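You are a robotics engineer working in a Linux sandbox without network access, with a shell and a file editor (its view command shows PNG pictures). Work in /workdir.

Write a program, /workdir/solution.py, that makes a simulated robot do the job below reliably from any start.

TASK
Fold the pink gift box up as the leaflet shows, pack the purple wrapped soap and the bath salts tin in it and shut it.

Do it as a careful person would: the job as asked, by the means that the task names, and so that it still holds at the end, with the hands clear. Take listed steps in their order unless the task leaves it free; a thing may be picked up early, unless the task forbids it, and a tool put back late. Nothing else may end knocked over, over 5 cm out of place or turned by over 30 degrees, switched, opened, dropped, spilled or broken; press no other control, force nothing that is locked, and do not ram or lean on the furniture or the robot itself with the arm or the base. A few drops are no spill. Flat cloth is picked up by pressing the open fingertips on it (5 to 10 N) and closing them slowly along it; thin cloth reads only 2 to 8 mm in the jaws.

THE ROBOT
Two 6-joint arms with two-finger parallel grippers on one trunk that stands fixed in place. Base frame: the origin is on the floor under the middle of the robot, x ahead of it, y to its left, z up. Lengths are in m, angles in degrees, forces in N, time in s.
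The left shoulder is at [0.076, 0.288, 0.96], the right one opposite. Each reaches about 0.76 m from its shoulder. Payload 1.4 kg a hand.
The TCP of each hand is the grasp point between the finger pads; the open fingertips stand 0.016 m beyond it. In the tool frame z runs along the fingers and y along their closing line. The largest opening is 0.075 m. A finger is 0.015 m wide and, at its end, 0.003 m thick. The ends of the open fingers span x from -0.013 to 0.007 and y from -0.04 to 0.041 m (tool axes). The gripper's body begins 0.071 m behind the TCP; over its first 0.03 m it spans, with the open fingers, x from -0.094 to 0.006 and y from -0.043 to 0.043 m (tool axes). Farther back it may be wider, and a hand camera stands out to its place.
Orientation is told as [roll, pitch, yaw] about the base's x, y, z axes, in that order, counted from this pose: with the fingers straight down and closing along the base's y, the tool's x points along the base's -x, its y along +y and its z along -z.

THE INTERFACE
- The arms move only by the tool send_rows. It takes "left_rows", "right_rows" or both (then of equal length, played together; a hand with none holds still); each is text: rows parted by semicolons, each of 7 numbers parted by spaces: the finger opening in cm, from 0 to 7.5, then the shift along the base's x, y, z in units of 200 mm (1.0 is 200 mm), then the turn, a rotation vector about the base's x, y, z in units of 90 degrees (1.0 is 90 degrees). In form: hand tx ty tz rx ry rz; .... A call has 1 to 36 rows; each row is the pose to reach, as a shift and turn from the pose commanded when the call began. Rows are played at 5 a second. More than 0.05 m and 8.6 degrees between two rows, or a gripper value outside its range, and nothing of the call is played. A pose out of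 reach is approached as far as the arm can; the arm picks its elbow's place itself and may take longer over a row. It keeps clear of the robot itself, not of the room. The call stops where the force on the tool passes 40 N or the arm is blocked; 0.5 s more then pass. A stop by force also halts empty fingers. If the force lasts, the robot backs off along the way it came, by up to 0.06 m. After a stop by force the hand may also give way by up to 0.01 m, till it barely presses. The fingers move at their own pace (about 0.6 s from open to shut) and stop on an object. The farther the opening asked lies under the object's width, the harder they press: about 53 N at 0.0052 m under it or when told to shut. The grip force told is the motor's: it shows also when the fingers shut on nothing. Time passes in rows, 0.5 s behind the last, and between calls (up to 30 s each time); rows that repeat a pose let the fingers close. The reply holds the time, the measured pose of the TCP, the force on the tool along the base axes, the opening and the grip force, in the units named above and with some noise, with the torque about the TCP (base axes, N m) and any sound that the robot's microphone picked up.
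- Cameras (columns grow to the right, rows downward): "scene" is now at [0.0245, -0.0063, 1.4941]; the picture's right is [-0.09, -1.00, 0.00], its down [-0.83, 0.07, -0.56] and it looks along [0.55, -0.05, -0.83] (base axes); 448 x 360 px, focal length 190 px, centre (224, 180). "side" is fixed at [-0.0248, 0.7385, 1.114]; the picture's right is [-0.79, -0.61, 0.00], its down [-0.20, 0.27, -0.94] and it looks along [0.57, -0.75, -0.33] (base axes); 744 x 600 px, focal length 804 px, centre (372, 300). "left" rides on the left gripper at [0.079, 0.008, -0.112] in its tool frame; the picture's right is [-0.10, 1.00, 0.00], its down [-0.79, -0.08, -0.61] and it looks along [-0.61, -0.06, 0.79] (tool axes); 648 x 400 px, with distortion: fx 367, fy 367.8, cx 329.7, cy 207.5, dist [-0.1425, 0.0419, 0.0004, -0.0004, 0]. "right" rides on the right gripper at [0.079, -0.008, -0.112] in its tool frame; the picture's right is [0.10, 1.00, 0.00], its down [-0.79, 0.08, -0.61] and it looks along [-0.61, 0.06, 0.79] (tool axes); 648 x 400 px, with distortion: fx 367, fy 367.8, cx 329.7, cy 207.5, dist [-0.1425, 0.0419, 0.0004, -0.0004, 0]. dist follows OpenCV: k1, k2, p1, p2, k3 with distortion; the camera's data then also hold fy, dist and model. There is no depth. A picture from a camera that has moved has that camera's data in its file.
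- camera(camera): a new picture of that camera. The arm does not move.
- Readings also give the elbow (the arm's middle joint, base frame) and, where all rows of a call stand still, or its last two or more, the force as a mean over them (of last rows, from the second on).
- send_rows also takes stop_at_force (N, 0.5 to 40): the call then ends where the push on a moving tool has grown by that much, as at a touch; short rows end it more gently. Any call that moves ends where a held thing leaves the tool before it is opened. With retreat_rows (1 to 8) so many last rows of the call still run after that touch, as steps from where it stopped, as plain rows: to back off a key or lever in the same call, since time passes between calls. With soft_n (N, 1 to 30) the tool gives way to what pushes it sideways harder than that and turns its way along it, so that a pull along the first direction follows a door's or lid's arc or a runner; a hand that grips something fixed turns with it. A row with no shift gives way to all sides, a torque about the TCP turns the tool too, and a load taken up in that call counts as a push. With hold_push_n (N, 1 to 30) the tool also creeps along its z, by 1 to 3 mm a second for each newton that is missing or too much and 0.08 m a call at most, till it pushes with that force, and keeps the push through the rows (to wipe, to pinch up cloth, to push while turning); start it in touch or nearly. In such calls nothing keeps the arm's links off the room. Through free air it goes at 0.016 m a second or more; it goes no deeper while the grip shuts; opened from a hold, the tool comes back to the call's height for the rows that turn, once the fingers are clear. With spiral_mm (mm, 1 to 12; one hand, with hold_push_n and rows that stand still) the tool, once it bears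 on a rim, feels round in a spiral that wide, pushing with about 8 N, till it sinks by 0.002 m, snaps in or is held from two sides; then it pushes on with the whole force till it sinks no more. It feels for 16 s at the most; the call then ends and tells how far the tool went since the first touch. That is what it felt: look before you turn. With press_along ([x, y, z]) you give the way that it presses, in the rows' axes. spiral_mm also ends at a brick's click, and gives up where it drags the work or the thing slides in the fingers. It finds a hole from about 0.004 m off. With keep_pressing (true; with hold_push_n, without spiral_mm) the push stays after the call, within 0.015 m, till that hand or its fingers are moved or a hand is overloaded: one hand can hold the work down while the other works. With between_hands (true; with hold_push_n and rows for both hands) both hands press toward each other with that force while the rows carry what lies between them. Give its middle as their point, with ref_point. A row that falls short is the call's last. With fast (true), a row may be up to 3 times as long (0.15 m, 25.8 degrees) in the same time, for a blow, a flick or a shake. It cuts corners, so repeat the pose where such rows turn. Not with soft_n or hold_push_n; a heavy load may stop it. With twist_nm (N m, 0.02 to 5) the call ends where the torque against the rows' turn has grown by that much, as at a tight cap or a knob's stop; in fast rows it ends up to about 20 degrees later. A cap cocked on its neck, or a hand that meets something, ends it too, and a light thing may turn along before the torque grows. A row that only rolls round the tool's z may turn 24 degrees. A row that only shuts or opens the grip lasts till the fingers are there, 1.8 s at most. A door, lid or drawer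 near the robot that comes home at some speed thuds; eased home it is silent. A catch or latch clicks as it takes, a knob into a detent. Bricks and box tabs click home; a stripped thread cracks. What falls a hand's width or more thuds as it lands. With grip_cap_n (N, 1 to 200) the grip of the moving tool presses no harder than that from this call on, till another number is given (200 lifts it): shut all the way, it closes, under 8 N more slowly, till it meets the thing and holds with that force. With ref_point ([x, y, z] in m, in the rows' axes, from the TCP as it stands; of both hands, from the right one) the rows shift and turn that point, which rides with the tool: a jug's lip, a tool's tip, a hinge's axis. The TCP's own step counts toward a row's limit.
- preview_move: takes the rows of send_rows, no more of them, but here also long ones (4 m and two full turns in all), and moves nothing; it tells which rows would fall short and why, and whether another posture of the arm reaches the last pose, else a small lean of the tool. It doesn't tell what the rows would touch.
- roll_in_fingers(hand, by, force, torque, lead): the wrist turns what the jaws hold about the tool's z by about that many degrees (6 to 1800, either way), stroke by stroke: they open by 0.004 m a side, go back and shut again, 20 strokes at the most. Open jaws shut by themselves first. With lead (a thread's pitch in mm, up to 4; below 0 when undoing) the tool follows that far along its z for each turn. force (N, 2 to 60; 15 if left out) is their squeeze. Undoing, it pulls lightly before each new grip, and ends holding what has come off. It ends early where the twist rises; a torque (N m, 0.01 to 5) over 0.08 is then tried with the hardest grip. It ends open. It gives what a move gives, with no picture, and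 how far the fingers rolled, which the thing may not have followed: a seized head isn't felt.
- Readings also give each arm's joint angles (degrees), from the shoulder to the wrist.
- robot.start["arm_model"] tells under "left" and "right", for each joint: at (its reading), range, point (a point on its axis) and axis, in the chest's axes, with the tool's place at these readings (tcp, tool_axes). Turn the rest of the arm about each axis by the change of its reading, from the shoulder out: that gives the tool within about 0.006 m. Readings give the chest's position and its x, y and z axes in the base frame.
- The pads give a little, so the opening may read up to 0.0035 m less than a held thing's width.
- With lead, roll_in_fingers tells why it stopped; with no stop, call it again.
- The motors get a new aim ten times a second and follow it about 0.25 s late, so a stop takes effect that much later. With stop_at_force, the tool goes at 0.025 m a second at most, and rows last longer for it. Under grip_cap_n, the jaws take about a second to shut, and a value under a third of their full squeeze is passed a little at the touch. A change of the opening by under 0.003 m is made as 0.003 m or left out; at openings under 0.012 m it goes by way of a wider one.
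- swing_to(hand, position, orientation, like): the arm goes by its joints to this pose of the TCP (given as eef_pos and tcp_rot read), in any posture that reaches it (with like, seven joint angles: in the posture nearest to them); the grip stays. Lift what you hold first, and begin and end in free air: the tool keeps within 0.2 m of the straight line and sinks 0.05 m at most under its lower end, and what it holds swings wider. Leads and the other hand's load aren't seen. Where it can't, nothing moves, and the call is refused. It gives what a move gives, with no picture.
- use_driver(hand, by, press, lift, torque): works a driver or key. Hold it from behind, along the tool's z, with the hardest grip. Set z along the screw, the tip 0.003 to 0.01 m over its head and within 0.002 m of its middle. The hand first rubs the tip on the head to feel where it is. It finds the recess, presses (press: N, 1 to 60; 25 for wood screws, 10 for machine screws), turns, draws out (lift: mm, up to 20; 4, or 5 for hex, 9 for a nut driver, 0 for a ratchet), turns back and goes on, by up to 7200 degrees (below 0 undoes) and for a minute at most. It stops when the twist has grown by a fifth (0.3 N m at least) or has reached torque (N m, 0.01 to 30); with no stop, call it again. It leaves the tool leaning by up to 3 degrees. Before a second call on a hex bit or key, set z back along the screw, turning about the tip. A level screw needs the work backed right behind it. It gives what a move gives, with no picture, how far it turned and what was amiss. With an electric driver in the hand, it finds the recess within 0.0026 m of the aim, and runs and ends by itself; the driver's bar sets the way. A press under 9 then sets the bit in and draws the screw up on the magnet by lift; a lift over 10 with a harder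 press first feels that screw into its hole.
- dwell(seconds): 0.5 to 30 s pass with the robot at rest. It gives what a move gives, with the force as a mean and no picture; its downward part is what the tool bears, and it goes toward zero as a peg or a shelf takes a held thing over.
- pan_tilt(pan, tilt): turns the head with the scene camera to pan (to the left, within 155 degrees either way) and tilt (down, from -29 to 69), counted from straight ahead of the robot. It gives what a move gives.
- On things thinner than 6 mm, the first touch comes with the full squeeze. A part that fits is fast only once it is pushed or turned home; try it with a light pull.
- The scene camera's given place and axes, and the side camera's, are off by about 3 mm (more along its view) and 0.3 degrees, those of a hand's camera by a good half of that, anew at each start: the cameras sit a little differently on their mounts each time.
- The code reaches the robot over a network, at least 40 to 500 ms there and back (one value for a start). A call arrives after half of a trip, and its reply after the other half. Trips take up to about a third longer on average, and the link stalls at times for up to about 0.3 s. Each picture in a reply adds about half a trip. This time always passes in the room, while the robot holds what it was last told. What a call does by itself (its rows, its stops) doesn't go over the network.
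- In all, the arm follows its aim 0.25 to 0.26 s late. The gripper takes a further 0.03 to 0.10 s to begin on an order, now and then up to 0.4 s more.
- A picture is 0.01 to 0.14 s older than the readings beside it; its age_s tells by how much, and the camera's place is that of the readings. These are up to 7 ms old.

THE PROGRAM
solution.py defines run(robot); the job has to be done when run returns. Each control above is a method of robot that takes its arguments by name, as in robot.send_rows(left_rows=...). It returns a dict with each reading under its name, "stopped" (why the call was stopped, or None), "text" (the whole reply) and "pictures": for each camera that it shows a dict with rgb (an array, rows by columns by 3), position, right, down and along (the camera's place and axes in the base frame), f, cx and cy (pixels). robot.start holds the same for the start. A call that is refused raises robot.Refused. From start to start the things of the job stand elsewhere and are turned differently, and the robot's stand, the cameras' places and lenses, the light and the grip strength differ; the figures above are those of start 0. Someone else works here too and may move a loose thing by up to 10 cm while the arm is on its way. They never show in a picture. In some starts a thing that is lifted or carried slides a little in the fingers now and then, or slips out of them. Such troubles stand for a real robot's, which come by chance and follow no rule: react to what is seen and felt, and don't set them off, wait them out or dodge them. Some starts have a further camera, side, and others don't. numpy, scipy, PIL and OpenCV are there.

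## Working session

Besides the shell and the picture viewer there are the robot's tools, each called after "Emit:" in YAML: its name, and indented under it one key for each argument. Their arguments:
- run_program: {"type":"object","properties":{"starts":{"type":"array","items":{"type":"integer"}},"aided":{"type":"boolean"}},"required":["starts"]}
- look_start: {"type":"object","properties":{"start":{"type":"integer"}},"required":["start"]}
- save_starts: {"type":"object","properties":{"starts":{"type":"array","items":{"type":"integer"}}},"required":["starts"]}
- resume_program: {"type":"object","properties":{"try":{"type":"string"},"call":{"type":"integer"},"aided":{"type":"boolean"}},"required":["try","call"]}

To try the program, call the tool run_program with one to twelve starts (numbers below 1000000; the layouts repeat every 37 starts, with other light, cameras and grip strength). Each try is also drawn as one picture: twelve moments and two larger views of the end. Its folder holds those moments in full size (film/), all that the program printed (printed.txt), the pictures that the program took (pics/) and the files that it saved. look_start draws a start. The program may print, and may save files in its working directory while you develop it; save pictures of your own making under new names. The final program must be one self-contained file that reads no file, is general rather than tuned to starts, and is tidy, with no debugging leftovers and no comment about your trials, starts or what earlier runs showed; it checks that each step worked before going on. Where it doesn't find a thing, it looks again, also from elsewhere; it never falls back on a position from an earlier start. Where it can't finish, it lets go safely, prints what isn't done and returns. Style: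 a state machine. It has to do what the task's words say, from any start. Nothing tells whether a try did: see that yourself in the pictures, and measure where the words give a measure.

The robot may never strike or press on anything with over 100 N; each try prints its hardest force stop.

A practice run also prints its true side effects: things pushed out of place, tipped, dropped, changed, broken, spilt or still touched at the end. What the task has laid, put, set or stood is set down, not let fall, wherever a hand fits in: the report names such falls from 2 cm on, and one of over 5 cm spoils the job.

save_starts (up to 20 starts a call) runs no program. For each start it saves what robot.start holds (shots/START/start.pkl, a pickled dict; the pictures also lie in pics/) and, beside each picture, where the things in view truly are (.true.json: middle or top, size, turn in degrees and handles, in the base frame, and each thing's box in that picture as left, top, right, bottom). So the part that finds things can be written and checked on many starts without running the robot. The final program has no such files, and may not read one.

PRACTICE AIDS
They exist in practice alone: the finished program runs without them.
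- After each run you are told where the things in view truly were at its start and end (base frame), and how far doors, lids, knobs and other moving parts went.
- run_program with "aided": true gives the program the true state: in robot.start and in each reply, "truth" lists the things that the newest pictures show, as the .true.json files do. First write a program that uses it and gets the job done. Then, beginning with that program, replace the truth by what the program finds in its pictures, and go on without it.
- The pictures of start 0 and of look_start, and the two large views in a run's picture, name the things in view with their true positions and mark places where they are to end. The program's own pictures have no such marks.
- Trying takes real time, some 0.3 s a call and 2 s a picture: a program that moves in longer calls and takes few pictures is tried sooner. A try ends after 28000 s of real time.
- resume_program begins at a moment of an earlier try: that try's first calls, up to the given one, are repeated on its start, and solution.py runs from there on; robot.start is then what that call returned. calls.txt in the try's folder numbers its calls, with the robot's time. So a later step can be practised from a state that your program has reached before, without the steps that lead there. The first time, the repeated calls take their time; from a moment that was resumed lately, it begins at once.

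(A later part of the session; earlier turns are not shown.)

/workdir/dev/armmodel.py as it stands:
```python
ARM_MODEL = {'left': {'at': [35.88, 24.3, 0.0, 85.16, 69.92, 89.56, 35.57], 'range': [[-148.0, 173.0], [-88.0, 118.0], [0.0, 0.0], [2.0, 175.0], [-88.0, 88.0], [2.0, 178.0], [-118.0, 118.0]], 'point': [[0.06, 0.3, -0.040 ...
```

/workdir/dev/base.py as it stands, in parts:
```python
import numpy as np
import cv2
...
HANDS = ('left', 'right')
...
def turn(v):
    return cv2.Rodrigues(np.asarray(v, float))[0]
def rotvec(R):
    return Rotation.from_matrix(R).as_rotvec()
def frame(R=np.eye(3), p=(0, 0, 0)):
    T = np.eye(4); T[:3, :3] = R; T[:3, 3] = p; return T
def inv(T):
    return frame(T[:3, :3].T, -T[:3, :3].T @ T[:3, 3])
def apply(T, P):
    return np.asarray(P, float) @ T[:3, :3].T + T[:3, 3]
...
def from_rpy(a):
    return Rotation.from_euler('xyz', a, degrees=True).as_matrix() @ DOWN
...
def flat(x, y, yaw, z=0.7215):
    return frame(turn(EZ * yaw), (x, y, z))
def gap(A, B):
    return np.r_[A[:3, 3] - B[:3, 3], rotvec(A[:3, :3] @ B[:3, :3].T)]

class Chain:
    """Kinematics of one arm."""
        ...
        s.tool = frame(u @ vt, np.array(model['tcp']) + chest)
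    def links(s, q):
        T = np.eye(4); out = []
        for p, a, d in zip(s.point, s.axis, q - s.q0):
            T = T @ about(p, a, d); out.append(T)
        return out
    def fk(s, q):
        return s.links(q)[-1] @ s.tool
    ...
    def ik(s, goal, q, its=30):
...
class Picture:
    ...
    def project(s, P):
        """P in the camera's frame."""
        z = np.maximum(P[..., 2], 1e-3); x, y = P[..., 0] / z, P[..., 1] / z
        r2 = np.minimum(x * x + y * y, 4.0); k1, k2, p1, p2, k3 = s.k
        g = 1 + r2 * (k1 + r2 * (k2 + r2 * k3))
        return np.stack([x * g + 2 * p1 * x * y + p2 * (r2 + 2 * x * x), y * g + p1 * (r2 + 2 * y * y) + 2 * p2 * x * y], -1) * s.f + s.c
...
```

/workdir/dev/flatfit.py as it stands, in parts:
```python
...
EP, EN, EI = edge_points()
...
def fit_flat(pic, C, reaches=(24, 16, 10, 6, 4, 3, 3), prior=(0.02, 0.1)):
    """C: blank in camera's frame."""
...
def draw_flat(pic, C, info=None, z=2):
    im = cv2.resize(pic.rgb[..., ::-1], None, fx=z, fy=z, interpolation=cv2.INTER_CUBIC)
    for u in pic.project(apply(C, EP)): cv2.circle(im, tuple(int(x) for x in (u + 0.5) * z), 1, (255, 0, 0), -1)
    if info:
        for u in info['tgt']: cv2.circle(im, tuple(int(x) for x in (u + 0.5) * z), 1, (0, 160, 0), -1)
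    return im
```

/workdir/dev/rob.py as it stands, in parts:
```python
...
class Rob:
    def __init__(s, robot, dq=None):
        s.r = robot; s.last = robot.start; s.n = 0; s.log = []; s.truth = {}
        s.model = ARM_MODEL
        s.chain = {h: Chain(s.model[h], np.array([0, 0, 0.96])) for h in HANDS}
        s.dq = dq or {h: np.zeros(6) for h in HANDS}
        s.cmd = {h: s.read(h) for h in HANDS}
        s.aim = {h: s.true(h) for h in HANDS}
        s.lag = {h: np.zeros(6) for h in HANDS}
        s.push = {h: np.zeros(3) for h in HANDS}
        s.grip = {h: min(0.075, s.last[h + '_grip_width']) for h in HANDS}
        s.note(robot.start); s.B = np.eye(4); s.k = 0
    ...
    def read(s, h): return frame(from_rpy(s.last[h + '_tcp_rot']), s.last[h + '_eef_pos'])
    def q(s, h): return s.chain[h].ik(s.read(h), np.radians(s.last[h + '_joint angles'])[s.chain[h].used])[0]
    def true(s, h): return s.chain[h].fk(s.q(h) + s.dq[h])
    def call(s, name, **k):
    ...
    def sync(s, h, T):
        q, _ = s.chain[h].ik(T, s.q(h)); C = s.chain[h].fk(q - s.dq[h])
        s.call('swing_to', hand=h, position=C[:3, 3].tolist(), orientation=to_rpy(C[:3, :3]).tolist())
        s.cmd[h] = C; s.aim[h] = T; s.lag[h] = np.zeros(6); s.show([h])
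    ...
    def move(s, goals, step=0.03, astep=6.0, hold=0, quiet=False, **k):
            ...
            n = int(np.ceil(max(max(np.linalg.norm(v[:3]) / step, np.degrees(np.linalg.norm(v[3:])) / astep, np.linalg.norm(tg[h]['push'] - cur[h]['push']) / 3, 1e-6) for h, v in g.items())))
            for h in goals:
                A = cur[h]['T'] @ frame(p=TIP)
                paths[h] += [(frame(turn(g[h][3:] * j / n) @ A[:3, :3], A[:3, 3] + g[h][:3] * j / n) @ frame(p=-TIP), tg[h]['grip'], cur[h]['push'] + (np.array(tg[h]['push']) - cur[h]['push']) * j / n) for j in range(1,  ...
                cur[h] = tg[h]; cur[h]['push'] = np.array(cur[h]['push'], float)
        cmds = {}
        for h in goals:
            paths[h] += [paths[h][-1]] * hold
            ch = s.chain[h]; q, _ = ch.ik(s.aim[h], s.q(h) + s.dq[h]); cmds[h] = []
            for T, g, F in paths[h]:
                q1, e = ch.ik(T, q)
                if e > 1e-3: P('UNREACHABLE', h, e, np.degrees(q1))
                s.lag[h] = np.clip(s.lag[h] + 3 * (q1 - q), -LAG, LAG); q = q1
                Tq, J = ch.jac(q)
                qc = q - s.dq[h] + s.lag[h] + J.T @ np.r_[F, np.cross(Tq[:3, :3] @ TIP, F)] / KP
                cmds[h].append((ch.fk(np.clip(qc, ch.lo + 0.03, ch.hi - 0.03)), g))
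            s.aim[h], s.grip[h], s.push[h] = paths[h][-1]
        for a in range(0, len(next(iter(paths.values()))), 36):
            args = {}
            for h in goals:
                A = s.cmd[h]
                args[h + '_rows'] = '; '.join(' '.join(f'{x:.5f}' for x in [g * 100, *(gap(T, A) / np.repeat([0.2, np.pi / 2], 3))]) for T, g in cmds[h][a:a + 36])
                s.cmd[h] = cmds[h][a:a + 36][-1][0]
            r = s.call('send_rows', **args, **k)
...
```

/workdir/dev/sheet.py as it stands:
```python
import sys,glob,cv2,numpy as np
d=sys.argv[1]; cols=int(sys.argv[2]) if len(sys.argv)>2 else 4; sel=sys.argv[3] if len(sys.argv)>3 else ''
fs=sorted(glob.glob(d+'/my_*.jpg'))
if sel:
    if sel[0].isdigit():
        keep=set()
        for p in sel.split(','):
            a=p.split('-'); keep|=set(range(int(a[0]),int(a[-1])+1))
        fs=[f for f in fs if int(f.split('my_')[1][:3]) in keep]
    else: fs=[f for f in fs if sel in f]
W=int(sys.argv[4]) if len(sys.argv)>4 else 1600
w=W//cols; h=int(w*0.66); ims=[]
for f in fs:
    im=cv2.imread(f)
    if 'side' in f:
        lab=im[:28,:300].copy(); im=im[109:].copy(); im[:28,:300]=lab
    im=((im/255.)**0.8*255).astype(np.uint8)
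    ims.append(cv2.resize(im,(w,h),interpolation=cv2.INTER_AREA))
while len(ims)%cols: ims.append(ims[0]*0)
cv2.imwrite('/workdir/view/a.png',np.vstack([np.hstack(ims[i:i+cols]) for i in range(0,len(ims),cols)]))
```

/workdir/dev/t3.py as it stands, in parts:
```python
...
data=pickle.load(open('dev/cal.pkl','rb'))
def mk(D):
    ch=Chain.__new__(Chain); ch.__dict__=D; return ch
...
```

View /workdir/view/a.png

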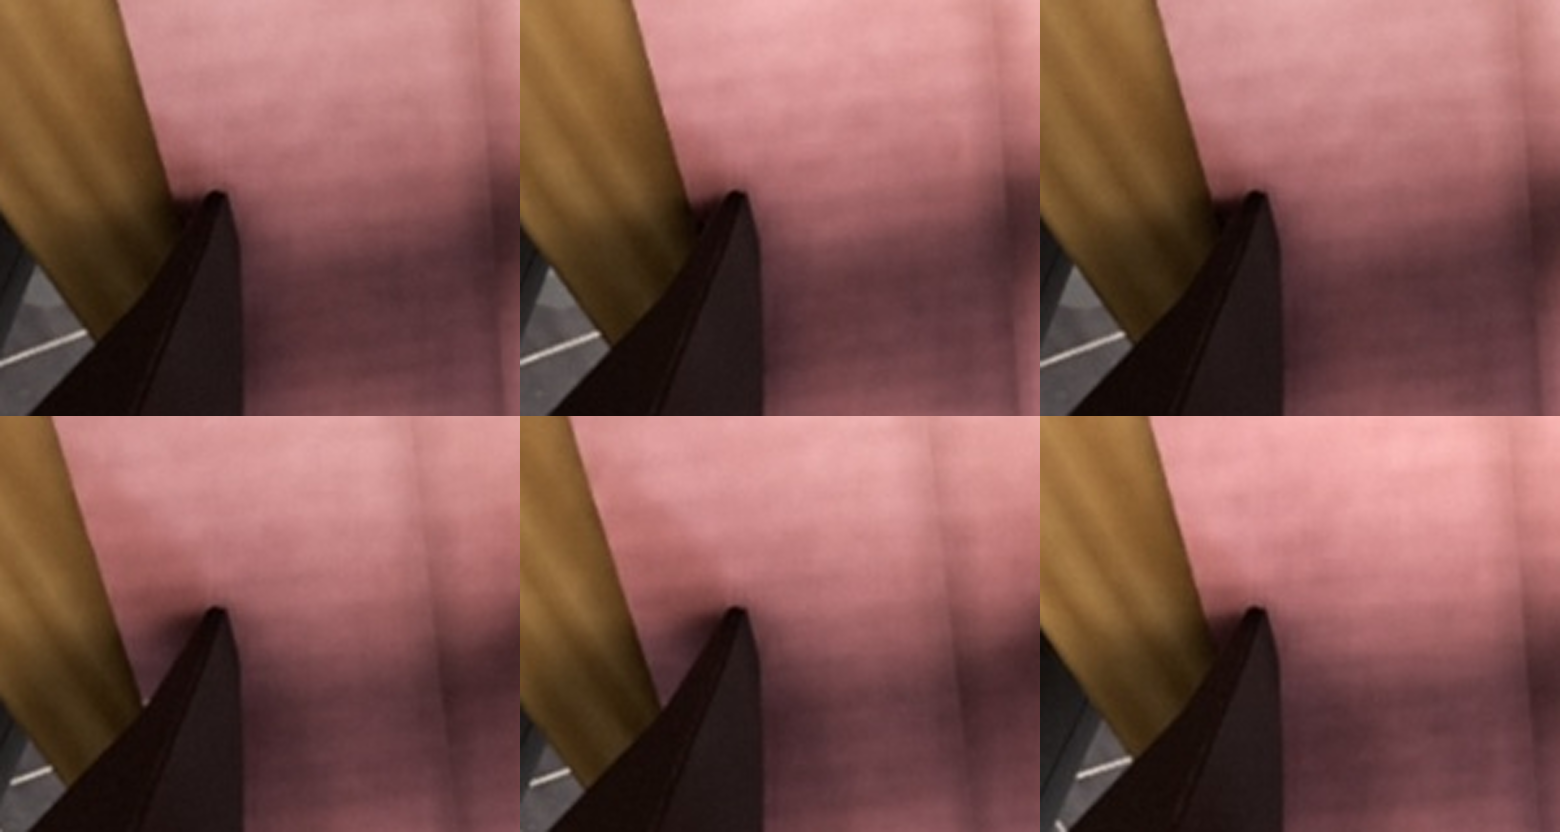

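```bash
cd /workdir; cat dev/t4.py | head -80; python3 - <<'EOF'
import pickle
exec(open('dev/base.py').read()); exec(open('dev/armmodel.py').read()); exec(open('dev/flatfit.py').read())
DQ0 = {'left': np.radians([-0.1, -0.5, 1.7, 1.5, 1.5, 2.5]), 'right': np.radians([-0.7, 0.5, 0.6, 0.2, 0., 0.1])}
log=pickle.load(open('runs/012_start0/log.pkl','rb'))
B=flat(0.4622,0.098,np.radians(-13.6))
ch=Chain(ARM_MODEL['left'],np.array([0,0,.96]))
for name,k,r,cmd in log:
    if name=='camera' and k['camera']=='left':
        st=r['state']; pic=Picture(r['pic'])
        T=frame(from_rpy(st['left_tcp_rot']),st['left_eef_pos'])
        q0=np.radians(st['left_joint angles'])[ch.used]
        q,_=ch.ik(T,q0)
        M=inv(T)@pic.pose
        Tt=ch.fk(q+DQ0['left']); cam=Tt@M
        C,info=fit_flat(pic,inv(cam)@B,reaches=(40,30,24,16,10,6,4,3,3))
        w=st['left_grip_width']; at=np.array([0,-w/2,.016])
        print(np.degrees(q).round(1),np.degrees(q-q0).round(2),info['n'],info['of'],'tip model',apply(inv(B)@Tt,at)*1000,'vis',apply(inv(C)@inv(M),at)*1000, 'px',pic.project(apply(inv(M),at+[.005,0,0])))
        im=draw_flat(pic,C,info)
        for u in pic.project(apply(inv(cam)@B,EP)): cv2.circle(im,tuple(int(x) for x in (u+.5)*2),2,(0,0,255),-1)
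        for a in ([.005,-w/2,.016],[.005,w/2,.016]): cv2.circle(im,tuple(int(x) for x in (pic.project(apply(inv(M),a))+.5)*2),3,(0,255,255),-1)
cv2.imwrite('view/a.png',im)
EOF
```

```text
exec(open('dev/t3.py').read().split('for key,obs')[0])
for key,obs in data.items():
    ch=mk(obs[0]['ch']); rows=[]
    for a,o in zip(obs[:-1],obs[1:]):
        q,_=ch.ik(o['tool'],o['q']); Tc=ch.fk(o['qc']); Ta=ch.fk(a['qc']); g=gap(Ta,Tc)*0.15
        qb,_=ch.ik(frame(turn(g[3:])@Tc[:3,:3],Tc[:3,3]+g[:3]),o['qc'])
        rows.append(np.r_[np.degrees(o['qc']-qb),np.degrees(o['qc']-q),grav(ch,q)])
    r=np.array(rows); out=[]
    for j in range(6):
        p=r[r[:,j]>0.7,6+j]; m=r[r[:,j]<-0.7,6+j]
        out.append(f'{np.median(p):+.2f}({p.std():.2f})/{np.median(m):+.2f}({m.std():.2f})')
    print(key,*out)
print(r.round(1)[:, [1,7,13,2,8,14,3,9,15]])
[ 35.7  35.6 118.2  18.4  91.1 -70.5] [ 0.02  0.01  0.06 -0.06 -0.04  0.06] 67 179 tip model [-138.5041   21.1542    0.1391] vis [-123.6807   24.2719    4.6235] px [255.5152 162.3102]
[ 34.6  38.6 112.5  23.6  90.7 -71.6] [-0.04  0.01 -0.02 -0.04 -0.08 -0.02] 63 180 tip model [-127.951    23.6051    0.473 ] vis [-113.9423   25.9797    5.0887] px [255.4399 162.7595]
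[ 35.5  35.4 118.5  18.   91.  -70.7] [-0.01  0.01 -0.03  0.1   0.05  0.04] 68 181 tip model [-137.8492   22.2869    0.2205] vis [-122.894    26.1002    4.9038] px [255.5154 162.7624]
[ 34.5  38.7 112.3  23.7  90.8 -71.6] [ 0.01 -0.01  0.03 -0.03  0.02  0.02] 71 182 tip model [-127.4372   24.0005    0.582 ] vis [-113.542    27.3951    4.6869] px [255.2436 162.1317]
[ 35.7  35.6 118.2  18.4  91.2 -70.4] [ 0.    0.07 -0.08  0.06  0.01  0.13] 66 180 tip model [-138.3952   21.6089    0.2848] vis [-123.5341   25.2575    4.7654] px [255.2762 162.5199]
[ 34.9  38.7 112.8  24.6  90.6 -71.2] [ 0.06  0.05  0.02 -0.1  -0.01 -0.03] 65 177 tip model [-135.8037   24.0841    0.0327] vis [-121.728    25.5071    4.5163] px [256.0962 162.6192]
```

View /workdir/view/a.png

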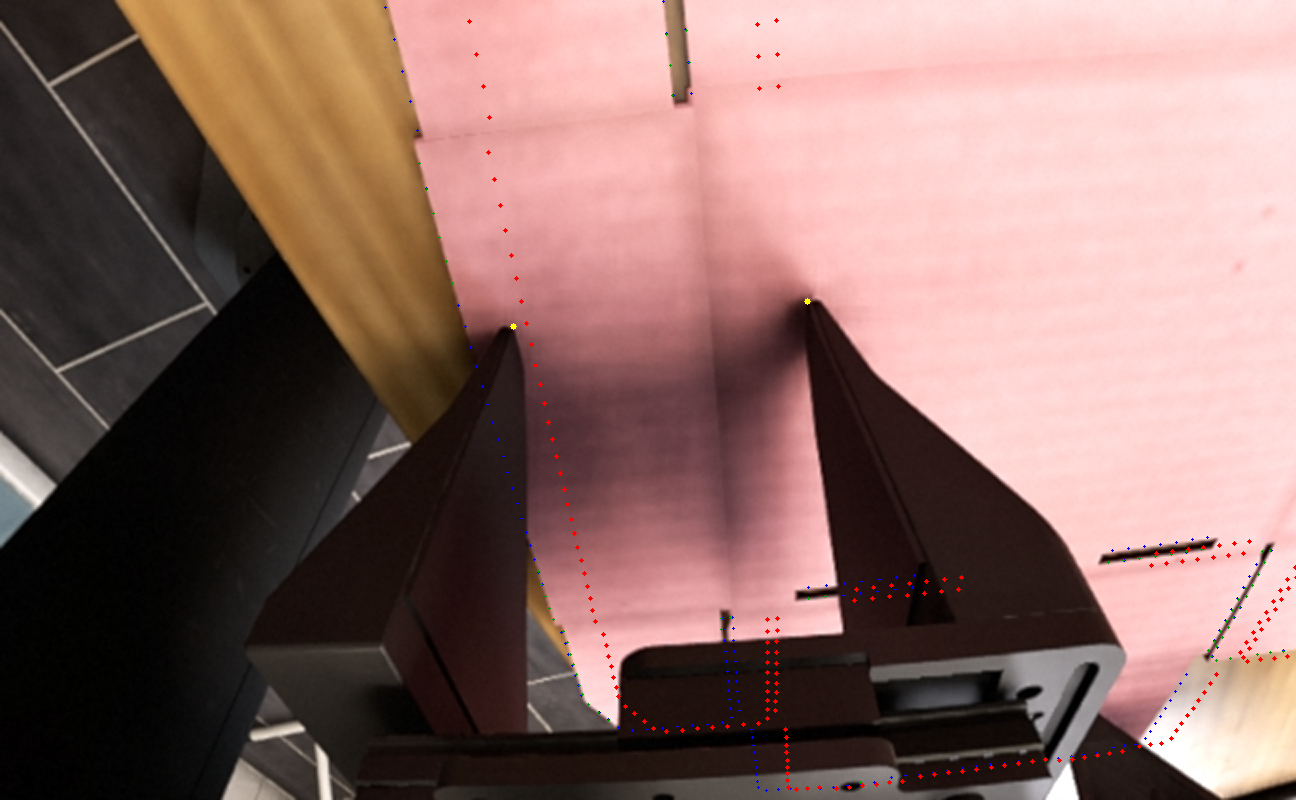

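```bash
cd /workdir; cat dev/t3.py; cat dev/t2.py | head -50; cat dev/armmodel.py | cut -c1-1500; python3 dev/t3.py | head -60
```

```text
exec(open('dev/base.py').read())
import pickle
from scipy.optimize import least_squares
data=pickle.load(open('dev/cal.pkl','rb'))
def mk(D):
    ch=Chain.__new__(Chain); ch.__dict__=D; return ch
def grav(ch,q):
    L=ch.links(q); pts=[(1,(ch.point[1]+ch.point[2])/2,1.3),(2,(ch.point[2]+ch.point[3])/2,1.0),(3,ch.point[4],0.45),(4,ch.point[5],0.4),(5,apply(ch.tool,(-0.04,0,-0.1)),0.7)]
    t=np.zeros(6)
    for k,p,m in pts:
        P=apply(L[k],p)
        for j in range(k+1): t[j]+=np.cross(P-apply(L[j],ch.point[j]),[0,0,-9.81*m])@(L[j][:3,:3]@ch.axis[j])
    return t
for key,obs in data.items():
    ch=mk(obs[0]['ch']); obs=[o for o in obs if o['n']>100]
    for o in obs:
        o['q'],_=ch.ik(o['tool'],o['q']); o['g']=grav(ch,o['q']); o['s']=np.tanh(np.degrees(o['qc']-o['q'])/0.15)
    Mm=obs[0]['M'].copy(); Mm[:3,3]=np.mean([o['M'][:3,3] for o in obs],0); Mm[:3,:3]=Rotation.from_matrix([o['M'][:3,:3] for o in obs]).mean().as_matrix()
    def res(x,mode,raw=False):
        out=[]
        for o in obs:
            dq=x[:6].copy()
            if 'g' in mode: dq+=x[18:24]*o['g']
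            if 's' in mode: dq+=x[24:30]*o['s']
            if 'b' in mode: dq+=x[30:36]*np.tanh(o['g']/0.05)
            T=ch.fk(o['q']+dq)@frame(turn(x[9:12]),x[6:9])
            Bx=frame(turn(x[15:18]),x[12:15])@o['B']
            e=gap(T,Bx@inv(o['C'])@inv(Mm)); out.append(e)
        out=np.array(out)
        if raw: return out
        return np.r_[(out/np.repeat([0.0007,0.003],3)).ravel(),x[:6]/0.05,x[6:9]/0.002,x[9:12]/0.005,x[12:15]/0.003,x[15:18]/0.01,x[18:24]/0.01,x[24:36]/0.02]
    print(key,len(obs))
    for mode in ('','g','s','gb','gsb'):
        x=least_squares(res,np.zeros(36),args=(mode,),loss='soft_l1').x; r=res(x,mode,True)
        print('  ',mode.ljust(4),'rms',(r[:,:3].std(0)*1000).round(1),np.degrees(r[:,3:].std(0)).round(2),'dq',np.degrees(x[:6]).round(1),'mount',(x[6:9]*1000).round(1),np.degrees(x[9:12]).round(1),*([('g',np.degrees(x[18:24]).round(2),'s',np.degrees(x[24:30]).round(2),'b',np.degrees(x[30:36]).round(2))] if mode=='gsb' else []))
exec(open('dev/base.py').read()); exec(open('dev/flatfit.py').read()); exec(open('dev/armmodel.py').read())
import pickle,sys; sys.path.insert(0,'dev')
from rect import truth,boxpose
data={}
for s in (0,18,31,32):
    log=pickle.load(open(f'runs/004_start{s}/log.pkl','rb')); c,a=boxpose(truth(s)); B=flat(c[0],c[1],a)
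    d=pickle.load(open(f'shots/{s}/start.pkl','rb'))
    for name,k,r,cmd in log:
        if name!='camera' or k['camera'] not in HANDS: continue
        h=k['camera']; pic=Picture(r['pic']); st=r['state']
        ch=Chain(d['arm_model'][h],np.array([0,0,.96]))
        tool=frame(from_rpy(st[h+'_tcp_rot']),st[h+'_eef_pos']); M=inv(tool)@pic.pose
        q=np.radians(st[h+'_joint angles'])[ch.used]
        C,info=fit_flat(pic,inv(pic.pose)@B,reaches=(40,24,16,10,6,4,3,3),prior=(0.01,0.06))
        C,info=fit_flat(pic,C,reaches=(6,4,3),prior=(0.05,0.3))
        g=gap(B@inv(C)@inv(M),tool); gk=gap(ch.fk(q),tool); qc,_=ch.ik(cmd[h],q)
        if s==0: print(h,info['n'],info['of'],(g[:3]*1000).round(1),np.degrees(g[3:]).round(1),(gk[:3]*1000).round(1),np.degrees(gk[3:]).round(1),np.degrees(qc-q).round(1),(M[:3,3]*1000).round(1))
        data.setdefault((s,h),[]).append(dict(q=q,qc=qc,tool=tool,M=M,C=C,B=B,n=info['n'],of=info['of'],H=info['H'],ch=ch.__dict__,cam=pic.pose,F=st[h+'_force'],Tq=st[h+'_wrist_torque']))
pickle.dump(data,open('dev/cal.pkl','wb'))
ARM_MODEL = {'left': {'at': [35.88, 24.3, 0.0, 85.16, 69.92, 89.56, 35.57], 'range': [[-148.0, 173.0], [-88.0, 118.0], [0.0, 0.0], [2.0, 175.0], [-88.0, 88.0], [2.0, 178.0], [-118.0, 118.0]], 'point': [[0.06, 0.3, -0.0409], [0.0762, 0.2883, 0.0], [0.0762, 0.2883, 0.0], [0.1642, 0.2246, 0.2406], [0.3676, 0.0775, 0.2155], [0.4002, 0.0539, 0.142], [0.3684, 0.0766, 0.1062]], 'axis': [[0.0, 0.0, -1.0], [0.5861, 0.8102, 0.0], [0.0, 0.0, 0.0], [0.5861, 0.8102, 0.0], [0.5861, 0.8102, 0.0], [0.8102, -0.5861, 0.0107], [-0.0042, 0.0125, 0.9999]], 'slides': [False, False, False, False, False, False, False], 'tcp': [0.3249, 0.0752, -0.0249], 'tool_axes': [[-1.0, 0.0055, -0.0043], [0.0056, 0.9999, -0.0124], [0.0042, -0.0125, -0.9999]]}, 'right':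 {'at': [-43.75, 23.88, 0.0, 85.7, 69.75, 90.5, -43.62], 'range': [[-148.0, 173.0], [-88.0, 118.0], [0.0, 0.0], [2.0, 175.0], [-88.0, 88.0], [2.0, 178.0], [-118.0, 118.0]], 'point': [[0.06, -0.3, -0.0409], [0.0745, -0.3138, 0.0], [0.0745, -0.3138, 0.0], [0.1517, -0.3877, 0.2414], [0.3329, -0.5612, 0.2159], [0.3621, -0.5892, 0.1423], [0.3336, -0.5624, 0.1066]], 'axis': [[0.0, 0.0, 1.0], [0.6915, 0.7224, 0.0], [0.0, 0.0, 0.0], [0.6915, 0.7224, 0.0], [0.6915, 0.7224, 0.0], [-0.7224, 0.6914, -0.0118], [0.0025, -0.0145, -0.9999]], 'slides': [False, False, False, False, False, False, False], 'tcp': [0.29, -0.5642, -0.0245], 'tool_axes': [[-1.0, 0.0022, -0.0025], [0.0022, 0.9999, -0.0145], [0.0025, -0.0145, -0.9999]]}}
(0, 'left') 20
        rms [0.7 1.6 1.4] [0.3  0.35 0.15] dq [-0.1 -0.5  1.7  1.5  1.5  2.5] mount [ 0.7 -0.3 -1. ] [-0.2  0.  -0. ]
   g    rms [0.6 1.4 1.4] [0.24 0.26 0.15] dq [-0.4 -0.7  0.6  2.   1.5  2.4] mount [ 0.7 -0.6  0.8] [-0.2  0.  -0. ]
   s    rms [0.6 1.2 1.3] [0.26 0.31 0.12] dq [-0.4 -0.   1.   2.1  1.6  2.5] mount [ 0.6  0.1 -2. ] [-0.1 -0.1 -0. ]
   gb   rms [0.6 1.4 1.4] [0.23 0.26 0.15] dq [-0.4 -0.6  0.5  2.   1.5  2.4] mount [ 0.7 -0.6  0.8] [-0.2 -0.  -0. ]
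   gsb  rms [0.6 1.1 1.2] [0.21 0.25 0.11] dq [-0.5 -0.5  0.3  2.4  1.6  2.4] mount [ 0.7 -0.2 -0.4] [-0.2 -0.1 -0. ] ('g', array([ 0.  ,  0.05,  0.12,  0.26, -0.11, -0.  ]), 's', array([-0.17, -0.12, -0.07, -0.1 ,  0.02,  0.03]), 'b', array([ 0.  , -0.09,  0.04,  0.05,  0.19, -0.12]))
(0, 'right') 21
        rms [1.  1.  0.8] [0.21 0.33 0.25] dq [-0.7  0.5  0.6  0.2  0.   0.1] mount [ 0.5 -0.4  1.7] [ 0.  -0.2  0. ]
   g    rms [1.  0.8 0.9] [0.18 0.24 0.25] dq [-0.8  0.8  0.1 -0.  -0.1  0.1] mount [ 0.6 -0.7  3.5] [ 0.1 -0.1  0. ]
   s    rms [0.7 0.6 0.8] [0.19 0.32 0.17] dq [-0.6  0.9  0.1  0.1  0.2  0.1] mount [ 1.8 -0.8 -0.3] [-0.  -0.1  0. ]
   gb   rms [1.  0.8 0.9] [0.22 0.21 0.22] dq [-0.9  0.9 -0.2  0.  -0.   0. ] mount [ 0.5 -0.6  3.9] [ 0.1 -0.1  0. ]
   gsb  rms [0.6 0.5 0.8] [0.19 0.23 0.15] dq [-0.7  0.9 -0.4 -0.2  0.1  0.1] mount [ 1.7 -0.9  1.4] [ 0. -0.  0.] ('g', array([-0.  ,  0.  ,  0.11,  0.17,  0.28,  0.  ]), 's', array([-0.18, -0.06, -0.01, -0.04, -0.01, -0.03]), 'b', array([ 0.  ,  0.14, -0.07,  0.19,  0.11,  0.3 ]))
(18, 'left') 17
        rms [1.4 1.  0.7] [0.27 0.43 0.26] dq [-0.2 -0.6  1.4 -0.6  2.4 -5. ] mount [-0.5  0.7 -0.8] [-0.1  0.2  0. ]
   g    rms [1.2 0.8 0.7] [0.26 0.44 0.25] dq [-0.2 -1.8  1.1 -0.3  2.6 -5.2] mount [-0.6  0.2 -0.6] [0.  0.2 0. ]
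   s    rms [1.4 1.  0.6] [0.27 0.43 0.23] dq [-0.  -0.7  1.1 -0.2  2.4 -5.1] mount [-0.5  0.5 -0.8] [-0.1  0.2  0. ]
   gb   rms [1.2 0.8 0.7] [0.26 0.45 0.2 ] dq [-0.3 -1.7  1.  -0.2  2.5 -5.1] mount [-0.5  0.4 -0.3] [-0.   0.1  0. ]
   gsb  rms [1.2 0.6 0.7] [0.26 0.45 0.19] dq [-0.1 -1.6  0.8 -0.4  2.6 -5.1] mount [-0.4  0.3 -0.8] [-0.   0.2  0. ] ('g', array([-0.  ,  0.09,  0.19,  0.12, -0.08,  0.01]), 's', array([-0.06, -0.09, -0.02,  0.01,  0.11, -0.04]), 'b', array([ 0.  , -0.23,  0.12,  0.1 ,  0.13,  0.8 ]))
(18, 'right') 22
        rms [0.8 1.3 0.9] [0.29 0.32 0.21] dq [-1.1  0.3  1.2 -1.6 -1.6 -0.2] mount [ 1.1 -0.3  0.7] [-0.2 -0.1  0. ]
   g    rms [0.9 1.  0.9] [0.17 0.24 0.21] dq [-1.3 -0.3 -0.  -1.2 -1.5 -0.3] mount [ 1.2 -0.1  3.1] [-0.2 -0.  -0. ]
   s    rms [0.7 0.8 0.9] [0.25 0.31 0.12] dq [-1.   0.5  0.9 -1.5 -1.5 -0.2] mount [ 2.  -0.1  0.1] [-0.1 -0.1  0. ]
   gb   rms [0.9 1.  0.8] [0.12 0.22 0.21] dq [-1.2 -0.   0.1 -1.2 -1.5 -0.2] mount [ 1.1 -0.   3. ] [-0.2 -0.  -0. ]
   gsb  rms [0.6 0.6 0.8] [0.13 0.23 0.12] dq [-1.1  0.1 -0.2 -1.2 -1.4 -0.2] mount [2.  0.2 1.7] [-0.1 -0.  -0. ] ('g', array([0.  , 0.04, 0.16, 0.17, 0.4 , 0.  ]), 's', array([-0.19, -0.05, -0.02, -0.06, -0.05, -0.03]), 'b', array([-0.  ,  0.02, -0.03,  0.22,  0.16,  0.09]))
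(31, 'left') 16
        rms [1.2 1.5 0.8] [0.22 0.38 0.14] dq [-0.4  0.1  1.2 -0.7 -0.1 -0.4] mount [-1.2 -0.7 -3.7] [0.2 0.3 0. ]
   g    rms [1.1 1.6 0.8] [0.18 0.4  0.14] dq [-0.6 -0.2  0.7 -0.4  0.  -0.4] mount [-1.1 -0.9 -3.2] [0.2 0.3 0. ]
   s    rms [1.2 1.2 0.7] [0.18 0.39 0.12] dq [-0.5  0.6  1.1 -0.9 -0.  -0.3] mount [-1.  -0.8 -4.3] [0.2 0.2 0. ]
   gb   rms [1.1 1.5 0.7] [0.2  0.37 0.13] dq [-0.6 -0.5  0.6 -0.2  0.1 -0.3] mount [-1.2 -1.  -3.2] [0.2 0.2 0. ]
   gsb  rms [1.1 1.2 0.7] [0.17 0.36 0.13] dq [-0.7 -0.2  0.6 -0.8  0.1 -0.3] mount [-1.1 -1.2 -4.6] [0.3 0.2 0. ] ('g', array([-0.  ,  0.07,  0.15, -0.16, -0.28,  0.  ]), 's', array([-0.16, -0.27, -0.19, -0.12, -0.05, -0.09]), 'b', array([-0.  , -0.04,  0.09,  0.15,  0.05,  0.35]))
(31, 'right') 19
        rms [3.3 3.5 4.4] [0.75 0.64 0.16] dq [-0.6  0.   0.7 -2.2 -2.3  5.6] mount [-0.5 -1.  -1.4] [ 0.  -0.1  0. ]
   g    rms [3.2 3.3 4.3] [0.7  0.6  0.16] dq [-0.5  0.1 -0.2 -2.6 -2.2  5.7] mount [-0.8 -1.3  0.1] [ 0.  -0.1  0. ]
   s    rms [2.6 3.5 4.1] [0.68 0.61 0.12] dq [-0.7  0.8  0.2 -2.3 -2.3  5.7] mount [-0.5 -1.  -1.4] [-0.1 -0.1  0. ]
   gb   rms [3.2 3.3 4.3] [0.69 0.58 0.16] dq [-0.6  0.2 -0.1 -2.5 -2.3  5.7] mount [-0.8 -1.4  0.4] [ 0.  -0.1  0. ]
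   gsb  rms [2.5 3.3 4. ] [0.6  0.51 0.12] dq [-0.6  0.8  0.1 -2.9 -2.3  5.9] mount [-0.7 -1.1  0.9] [-0.  -0.1  0. ] ('g', array([-0.  ,  0.03, -0.05,  1.72,  0.07,  0.  ]), 's', array([-0.21, -0.09, -0.23, -0.07, -0.01, -0.05]), 'b', array([ 0.  ,  0.13,  0.02, -0.28,  0.17,  0.4 ]))
(32, 'left') 14
        rms [0.8 1.1 1.3] [0.24 0.25 0.19] dq [ 0.4 -0.2  1.2 -3.7  0.7  2.4] mount [-1.1  1.4 -0.7] [-0.   0.1 -0. ]
   g    rms [0.8 1.  1.1] [0.21 0.26 0.19] dq [ 0.1 -0.6  1.  -3.6  0.7  2.4] mount [-1.2  1.5  0.1] [ 0.1  0.2 -0. ]
   s    rms [0.8 0.7 1. ] [0.23 0.24 0.17] dq [ 0.2  0.2  0.6 -3.2  0.6  2.4] mount [-0.9  1.6 -1. ] [-0.  0. -0.]
   gb   rms [0.6 0.8 1.1] [0.14 0.27 0.13] dq [-0.1 -0.5  0.9 -3.3  0.7  2.5] mount [-1.4  1.6  0.5] [ 0.1  0.  -0. ]
   gsb  rms [0.8 0.6 1. ] [0.15 0.26 0.13] dq [ 0.1  0.   0.5 -3.3  0.8  2.5] mount [-0.9  1.4 -0.2] [ 0.1  0.1 -0. ] ('g', array([-0.  ,  0.03,  0.04,  0.13, -0.12,  0.01]), 's', array([-0.16,  0.04,  0.1 ,  0.38, -0.03, -0.1 ]), 'b', array([-0.  ,  0.01,  0.08,  0.42,  0.26,  0.51]))
(32, 'right') 18
        rms [1.3 1.  1. ] [0.3  0.45 0.18] dq [-0.1  0.4  0.7  2.6  0.8  4.4] mount [-0.7 -0.6  0. ] [-0.1  0.4  0. ]
   g    rms [1.3 0.8 0.9] [0.21 0.43 0.17] dq [ 0.   0.9 -1.1  2.7  0.7  4.4] mount [-0.7 -0.4  1.5] [-0.1  0.4  0. ]
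   s    rms [1.1 0.9 1. ] [0.24 0.41 0.12] dq [ 0.   0.9 -0.1  3.1  0.9  4.4] mount [-0.1 -0.5 -0.9] [-0.1  0.3  0. ]
   gb   rms [1.2 0.9 1. ] [0.16 0.41 0.17] dq [-0.2  1.  -0.6  2.8  0.8  4.2] mount [-0.7 -0.3  1.9] [-0.1  0.4  0. ]
   gsb  rms [1.1 0.8 1. ] [0.15 0.41 0.11] dq [-0.1  1.3 -0.8  2.8  0.8  4.2] mount [-0.1 -0.2  0.3] [-0.1  0.4  0. ] ('g', array([-0.  , -0.04,  0.17, -0.21, -0.25,  0.  ]), 's', array([-0.16, -0.  , -0.01, -0.02, -0.05, -0.01]), 'b', array([ 0.  ,  0.19, -0.13,  0.29,  0.15,  0.11]))
```

```bash
cd /workdir; cat > dev/t5.py <<'EOF'
exec(open('dev/t3.py').read().split('for key,obs')[0]); exec(open('dev/flatfit.py').read())
log=pickle.load(open('runs/012_start0/log.pkl','rb'))
for key,obs in data.items():
    ch=mk(obs[0]['ch']); obs=[o for o in obs if o['n']>100]
    for o in obs: o['q'],_=ch.ik(o['tool'],o['q'])
    Mm=obs[0]['M']
    def res(x,raw=False):
        out=[]
        for o in obs:
            T=ch.fk(o['q']+x[:6])@frame(turn(x[9:12]),x[6:9])
            Bx=o['B']@frame(turn(x[15:18]),x[12:15])
            out.append(gap(T,Bx@inv(o['C'])@inv(Mm)))
        out=np.array(out)
        if raw: return out
        return np.r_[(out/np.repeat([0.0007,0.003],3)).ravel(),x[:6]/0.05,x[6:9]/0.002,x[9:12]/0.005,x[12:15]/0.02,x[15:18]/0.03]
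    x=least_squares(res,np.zeros(18),loss='soft_l1').x; r=res(x,True)
    print(key,'rms',(r[:,:3].std(0)*1000).round(1),np.degrees(r[:,3:].std(0)).round(2),'dq',np.degrees(x[:6]).round(1),'mount',(x[6:9]*1000).round(1),np.degrees(x[9:12]).round(1),'blank',(x[12:15]*1000).round(1),np.degrees(x[15:18]).round(2))
    if key==(0,'left'):
        print(np.degrees([o['q'] for o in obs]).round(0))
        B=obs[0]['B']@frame(turn(x[15:18]),x[12:15])
        for name,k,r,cmd in log:
            if name=='camera' and k['camera']=='left':
                st=r['state']; T=frame(from_rpy(st['left_tcp_rot']),st['left_eef_pos']); q,_=ch.ik(T,np.radians(st['left_joint angles'])[ch.used])
                Tt=ch.fk(q+x[:6])@frame(turn(x[9:12]),x[6:9]); print(apply(inv(B)@Tt,[0,-.03,.016])*1000)
EOF
python3 dev/t5.py
```

```text
(0, 'left') rms [0.7 1.5 1.4] [0.31 0.35 0.16] dq [ 0.2 -0.3  1.7  1.6  1.4  2.5] mount [ 0.8 -0.8 -1.2] [-0.1  0.  -0. ] blank [-15.8  -2.7  -2.1] [-0.3   0.5   0.38]
[[ 33.  27. 114.  45. 110.  16.]
 [ 23.  13. 122.  24.  79.  37.]
 [ 15.  16. 121.  36.  62. -14.]
 [ 28.  25. 106.  37. 102.  53.]
 [  0.  25. 121.   5.  72.  33.]
 [ 36.  30. 102.  61. 112.  28.]
 [ 22.  59.  75.  76. 100.  24.]
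 [ 54.  36. 102.  40. 113.  13.]
 [ 13.  45.  85.  52.  64. -30.]
 [ 30.  53.  78.  68. 105.  54.]
 [ 57.  54.  71.  75. 120.   1.]
 [ 36.  28. 117.  24. 114. -10.]
 [ 27.  60.  64.  78.  86.  34.]
 [ 26.  71.  43.  82.  83. -32.]
 [ 34.  51.  65.  78.  89.  12.]
 [ 12.  59.  71.  77.  67.  19.]
 [ 13.  28. 117.  35.  83. -85.]
 [ 24.  52.  83.  67. 104.  17.]
 [ 26.  51.  82.  34.  77.  -3.]
 [ 32.  42. 105.  20. 121. -58.]]
[-124.5882   23.7824    1.4771]
[-113.9778   26.1025    1.9465]
[-123.9303   24.9053    1.5613]
[-113.4627   26.4885    2.0622]
[-124.4808   24.2304    1.6253]
[-121.7981   26.6523    1.4946]
(0, 'right') rms [1.  1.  0.8] [0.2  0.33 0.25] dq [-0.1  0.2  0.6  0.3 -0.2  0.3] mount [-0.2 -0.5  1.5] [ 0.  -0.1  0. ] blank [-5.8 -0.6 -1.9] [0.46 0.99 0.01]
(18, 'left') rms [1.4 0.9 0.6] [0.27 0.44 0.26] dq [ 0.4 -0.2  1.3 -0.4  2.4 -5.1] mount [-0.3  0.1 -1.1] [-0.   0.2  0. ] blank [  2.1 -10.2  -1.1] [-0.32 -0.35  0.19]
(18, 'right') rms [0.9 1.2 1. ] [0.29 0.3  0.2 ] dq [-0.5 -0.1  1.2 -1.5 -1.9 -0. ] mount [ 1.  -1.1  0.6] [-0.2 -0.2  0. ] blank [-1.1 -4.   1.5] [-1.36 -0.4  -0.07]
(31, 'left') rms [1.1 1.3 0.8] [0.26 0.37 0.16] dq [ 0.1  0.6  1.1 -0.6 -0.2 -0.2] mount [-0.9 -0.9 -4.3] [0.2 0.4 0. ] blank [-8.5 -0.5 -3.1] [0.08 1.53 0.14]
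(31, 'right') rms [3.3 3.5 4.5] [0.75 0.63 0.15] dq [-0.3 -0.5  0.8 -2.3 -2.4  5.7] mount [-0.7 -1.5 -1.1] [-0.  -0.1  0. ] blank [3.3 7.8 2.2] [0.4  0.19 0.53]
(32, 'left') rms [0.8 1.  1.3] [0.24 0.25 0.21] dq [ 0.4 -0.3  1.3 -3.6  0.6  2.5] mount [-1.1  1.8 -0.6] [-0.1  0.2 -0. ] blank [-7.4 -0.4 -2.4] [ 0.43 -0.49  0.06]
(32, 'right') rms [1.3 1.  1. ] [0.31 0.42 0.16] dq [-0.2  0.2  0.6  2.7  0.5  4.5] mount [-0.8 -0.5  0.1] [-0.2  0.4  0. ] blank [11.   3.1  2.6] [-0.29 -1.23 -0.94]
```

```bash
cd /workdir; python3 - <<'EOF'
s=open('dev/rob.py').read()
s=s.replace("        s.dq = dq or {h: np.zeros(6) for h in HANDS}\n","        s.real = {h: s.chain[h].adjusted(dq[h]) if dq else s.chain[h] for h in HANDS}\n")
s=s.replace("s.chain[h].fk(s.q(h) + s.dq[h])","s.real[h].fk(s.q(h))")
s=s.replace("q, _ = s.chain[h].ik(T, s.q(h)); C = s.chain[h].fk(q - s.dq[h])","q, _ = s.real[h].ik(T, s.q(h)); C = s.chain[h].fk(q)")
s=s.replace("ch = s.chain[h]; q, _ = ch.ik(s.aim[h], s.q(h) + s.dq[h])","ch = s.real[h]; q, _ = ch.ik(s.aim[h], s.q(h))")
s=s.replace("qc = q - s.dq[h] + s.lag[h]","qc = q + s.lag[h]").replace("cmds[h].append((ch.fk(","cmds[h].append((s.chain[h].fk(")
s=s[:s.index('DQ0 =')]+'''def _cal(dq, mp, mr, bp, br):
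    B = flat(0.4622, 0.098, np.radians(-13.6))
    W = B @ inv(frame(turn(np.radians(br)), np.array(bp) / 1000)) @ inv(B)
    return np.r_[np.radians(dq), np.array(mp) / 1000, np.radians(mr), W[:3, 3], rotvec(W[:3, :3])]
DQ0 = {'left': _cal([0.2, -0.3, 1.7, 1.6, 1.4, 2.5], [0.8, -0.8, -1.2], [-0.1, 0, 0], [-15.8, -2.7, -2.1], [-0.3, 0.5, 0.38]),
       'right': _cal([-0.1, 0.2, 0.6, 0.3, -0.2, 0.3], [-0.2, -0.5, 1.5], [0, -0.1, 0], [-5.8, -0.6, -1.9], [0.46, 0.99, 0.01])}
'''
open('dev/rob.py','w').write(s)
s=open('dev/base.py').read()
s=s.replace("    def links(s, q):",'''    def adjusted(s, x):
        """The chain with joint offsets x[:6], a tool offset x[6:12] and a base offset x[12:18]."""
        c = copy.copy(s); W = frame(turn(x[15:18]), x[12:15])
        c.q0 = s.q0 - x[:6]; c.point = apply(W, s.point); c.axis = s.axis @ W[:3, :3].T
        c.tool = W @ s.tool @ frame(turn(x[9:12]), x[6:9])
        return c
    def links(s, q):''').replace("import numpy as np","import copy\nimport numpy as np",1)
open('dev/base.py','w').write(s)
EOF
cat dev/base.py dev/armmodel.py dev/rob.py dev/e9.py > solution.py
```

```text
(no output)
```

Emit:
run_program:
  starts: [0]
  aided: true

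```text
start 0: the program ran to its end; ended at 143 s after 71 calls; force stops 0; side effects: wj gift inner is still touched; picture: runs/013_start0/film.png
truly, at the start (base frame, m): pink gift box middle [0.462, 0.098, 0.721], turned -14.0 degrees; purple wrapped soap middle [0.556, -0.25, 0.734], turned -80.0 degrees; pink gift box inside top [0.463, 0.1, 0.723], turned -14.0 degrees; bath salts tin middle [0.47, -0.258, 0.734], turned -84.0 degrees; pink gift box left side middle [0.358, 0.124, 0.721], turned to -0.0 degrees (shut 90.0, open 0.0); pink gift box left front ear middle [0.335, 0.029, 0.721], turned to -0.0 degrees (shut 90.0, open 0.0); pink gift box front wall middle [0.439, 0.004, 0.721], turned to -0.0 degrees (shut 90.0, open 0.0); pink gift box left back ear middle [0.381, 0.218, 0.721], turned to 0.0 degrees (shut 90.0, open 0.0); pink gift box wall top middle [0.432, -0.024, 0.721], turned to -0.0 degrees (shut 90.0, open 0.0); pink gift box inner wall middle [0.426, -0.052, 0.721], turned to -0.0 degrees (shut 90.0, open 0.0); pink gift box back wall middle [0.485, 0.193, 0.721], turned to -0.0 degrees (shut 90.0, open 0.0); pink gift box right side middle [0.566, 0.073, 0.721], turned to -0.0 degrees (shut 90.0, open 0.0); pink gift box right front ear middle [0.543, -0.021, 0.721], turned to -0.0 degrees (shut 90.0, open 0.0); pink gift box left lid wing middle [0.414, 0.308, 0.721], turned to 0.0 degrees (shut 90.0, open 0.0); pink gift box lid middle [0.507, 0.282, 0.721], turned to 0.0 degrees (shut 90.0, open 0.0); pink gift box right back ear middle [0.589, 0.167, 0.721], turned to 0.0 degrees (shut 90.0, open 0.0)
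truly, at the end (base frame, m): pink gift box middle [0.463, 0.099, 0.722], turned -14.0 degrees; purple wrapped soap middle [0.556, -0.25, 0.734], turned -80.0 degrees; pink gift box inside top [0.464, 0.1, 0.723], turned -14.0 degrees; bath salts tin middle [0.47, -0.258, 0.734], turned -84.0 degrees; pink gift box left side middle [0.359, 0.124, 0.722], turned to 1.1 degrees (shut 90.0, open 0.0); pink gift box inner wall middle [0.426, -0.052, 0.721], turned to 0.3 degrees (shut 90.0, open 0.0); pink gift box wall top middle [0.433, -0.024, 0.721], turned to -0.2 degrees (shut 90.0, open 0.0); pink gift box front wall middle [0.44, 0.004, 0.722], turned to 0.0 degrees (shut 90.0, open 0.0); pink gift box left back ear middle [0.383, 0.218, 0.722], turned to -0.1 degrees (shut 90.0, open 0.0); pink gift box right front ear middle [0.544, -0.022, 0.722], turned to 0.2 degrees (shut 90.0, open 0.0); pink gift box left front ear middle [0.336, 0.03, 0.722], turned to 0.1 degrees (shut 90.0, open 0.0); pink gift box back wall middle [0.487, 0.193, 0.722], turned to -0.1 degrees (shut 90.0, open 0.0); pink gift box right side middle [0.567, 0.073, 0.722], turned to -0.0 degrees (shut 90.0, open 0.0); pink gift box left lid wing middle [0.416, 0.308, 0.722], turned to -0.0 degrees (shut 90.0, open 0.0); black soap tray middle [0.513, -0.254, 0.724], turned -84.0 degrees; pink gift box lid middle [0.509, 0.282, 0.722], turned to 0.1 degrees (shut 90.0, open 0.0)
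truly, parts that move: pink gift box left side turns from 90 (shut) to 0 (open) degrees: -0 at the start, -0 to 2.7 on the way, 1.1 at the end; pink gift box left front ear turns from 90 (shut) to 0 (open) degrees: -0 at the start, -0 to 0.1 on the way, 0.1 at the end; pink gift box front wall turns from 90 (shut) to 0 (open) degrees: -0 at the start, -0 to -0 on the way, 0 at the end; pink gift box left back ear turns from 90 (shut) to 0 (open) degrees: 0 at the start, -0.1 to 0 on the way, -0.1 at the end; pink gift box wall top turns from 90 (shut) to 0 (open) degrees: -0 at the start, -0.2 to 1.7 on the way, -0.2 at the end; pink gift box inner wall turns from 90 (shut) to 0 (open) degrees: -0 at the start, -0 to 2 on the way, 0.3 at the end; pink gift box back wall turns from 90 (shut) to 0 (open) degrees: -0 at the start, -0.9 to -0 on the way, -0.1 at the end; pink gift box right side turns from 90 (shut) to 0 (open) degrees: -0 at the start, -0 to -0 on the way, -0 at the end
```

```bash
cd /workdir; d=$(ls -d runs/* | tail -1); cat $d/out.txt; python3 dev/sheet.py $d 4
```

```text
#1 |l -110,59,118 e 0,-1,-2 F 4,-2,0 w75 |  | 0,0,-1 -14 
#2 |r -37,-265,118 e 4,0,5 F 0,0,1 w75 |  | 0,0,-1 -14 
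#6 |r 40,-151,-3 e 0,-1,-4 F -1,-1,23 w0 |  | 0,0,0 -14 
#7 |l -109,21,12 e -2,1,-2 F 0,0,2 w60 |  | 0,0,0 -14 
#8 |l -109,22,2 e -3,2,0 F -1,1,3 w60 |  | 0,0,0 -14 
table at [-139.1978   21.6863   -1.261 ] [-1.2, 1.2, 3.1]
-133 [-137.4   22.6   -1.1] [-1.6, 0.8, 2.2]
-130 [-136.9   22.7   -1. ] [-2.7, 0.5, 0.5]
-126 [-133.5   22.7   -1.1] [-3.3, 0.8, 2.5]
-120 [-133.    23.2   -1. ] [-4.8, 0.7, 3.4]
-114 [-132.7   23.3   -0.7] [-5.4, 1.5, 2.7]
#16 |l -103,21,2 e 0,1,1 F -3,1,2 w60 |  | 0,0,0 -14 
[-132.6   21.5   -0.5] [-2.3, 1.5, 1.9]
0 [-131.3   22.2   -0.1]  [-0.7, 0.3, -0.3]
4 [-131.3   22.3    0.4]  [-0.5, 0.4, -2.1]
10 [-130.8   23.1    4.3]  [-3.4, 2.8, -2.6]
20 [-130.5   24.1   12.2] ls=3 [-3.1, 1.2, -2.2]
30 [-105.    14.6   26.8]  [-2.7, 0.9, -0.7]
40 [-100.2   14.    31.5]  [-0.7, -1.0, -0.4]
#30 |l -83,21,35 e -2,1,-1 F -2,1,1 w60 |  | 1,1,0 -14 
#31 |l -75,20,27 e -1,0,-1 F -2,0,0 w60 |  | 1,1,0 -14 
held [-86.   19.4  24.3]  [-2.0, 0.7, 0.2]
free 
free 3 s 
held [-74.4  19.8  24.4]  [-2.2, 0.6, 0.4]
free 
free 3 s 
held [-61.2  20.2  24.3]  [-2.5, 1.2, 0.2]
free 
free 3 s 
held [-45.8  19.4  14.2]  [-2.2, 2.2, 0.8]
free 
free 3 s 
held [-31.2  20.   14.4]  [-3.0, 0.9, -0.6]
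free 
free 3 s 
#67 |l -114,21,14 e 1,1,1 F 4,-1,-2 w60 |  | 1,1,0 -14 
```

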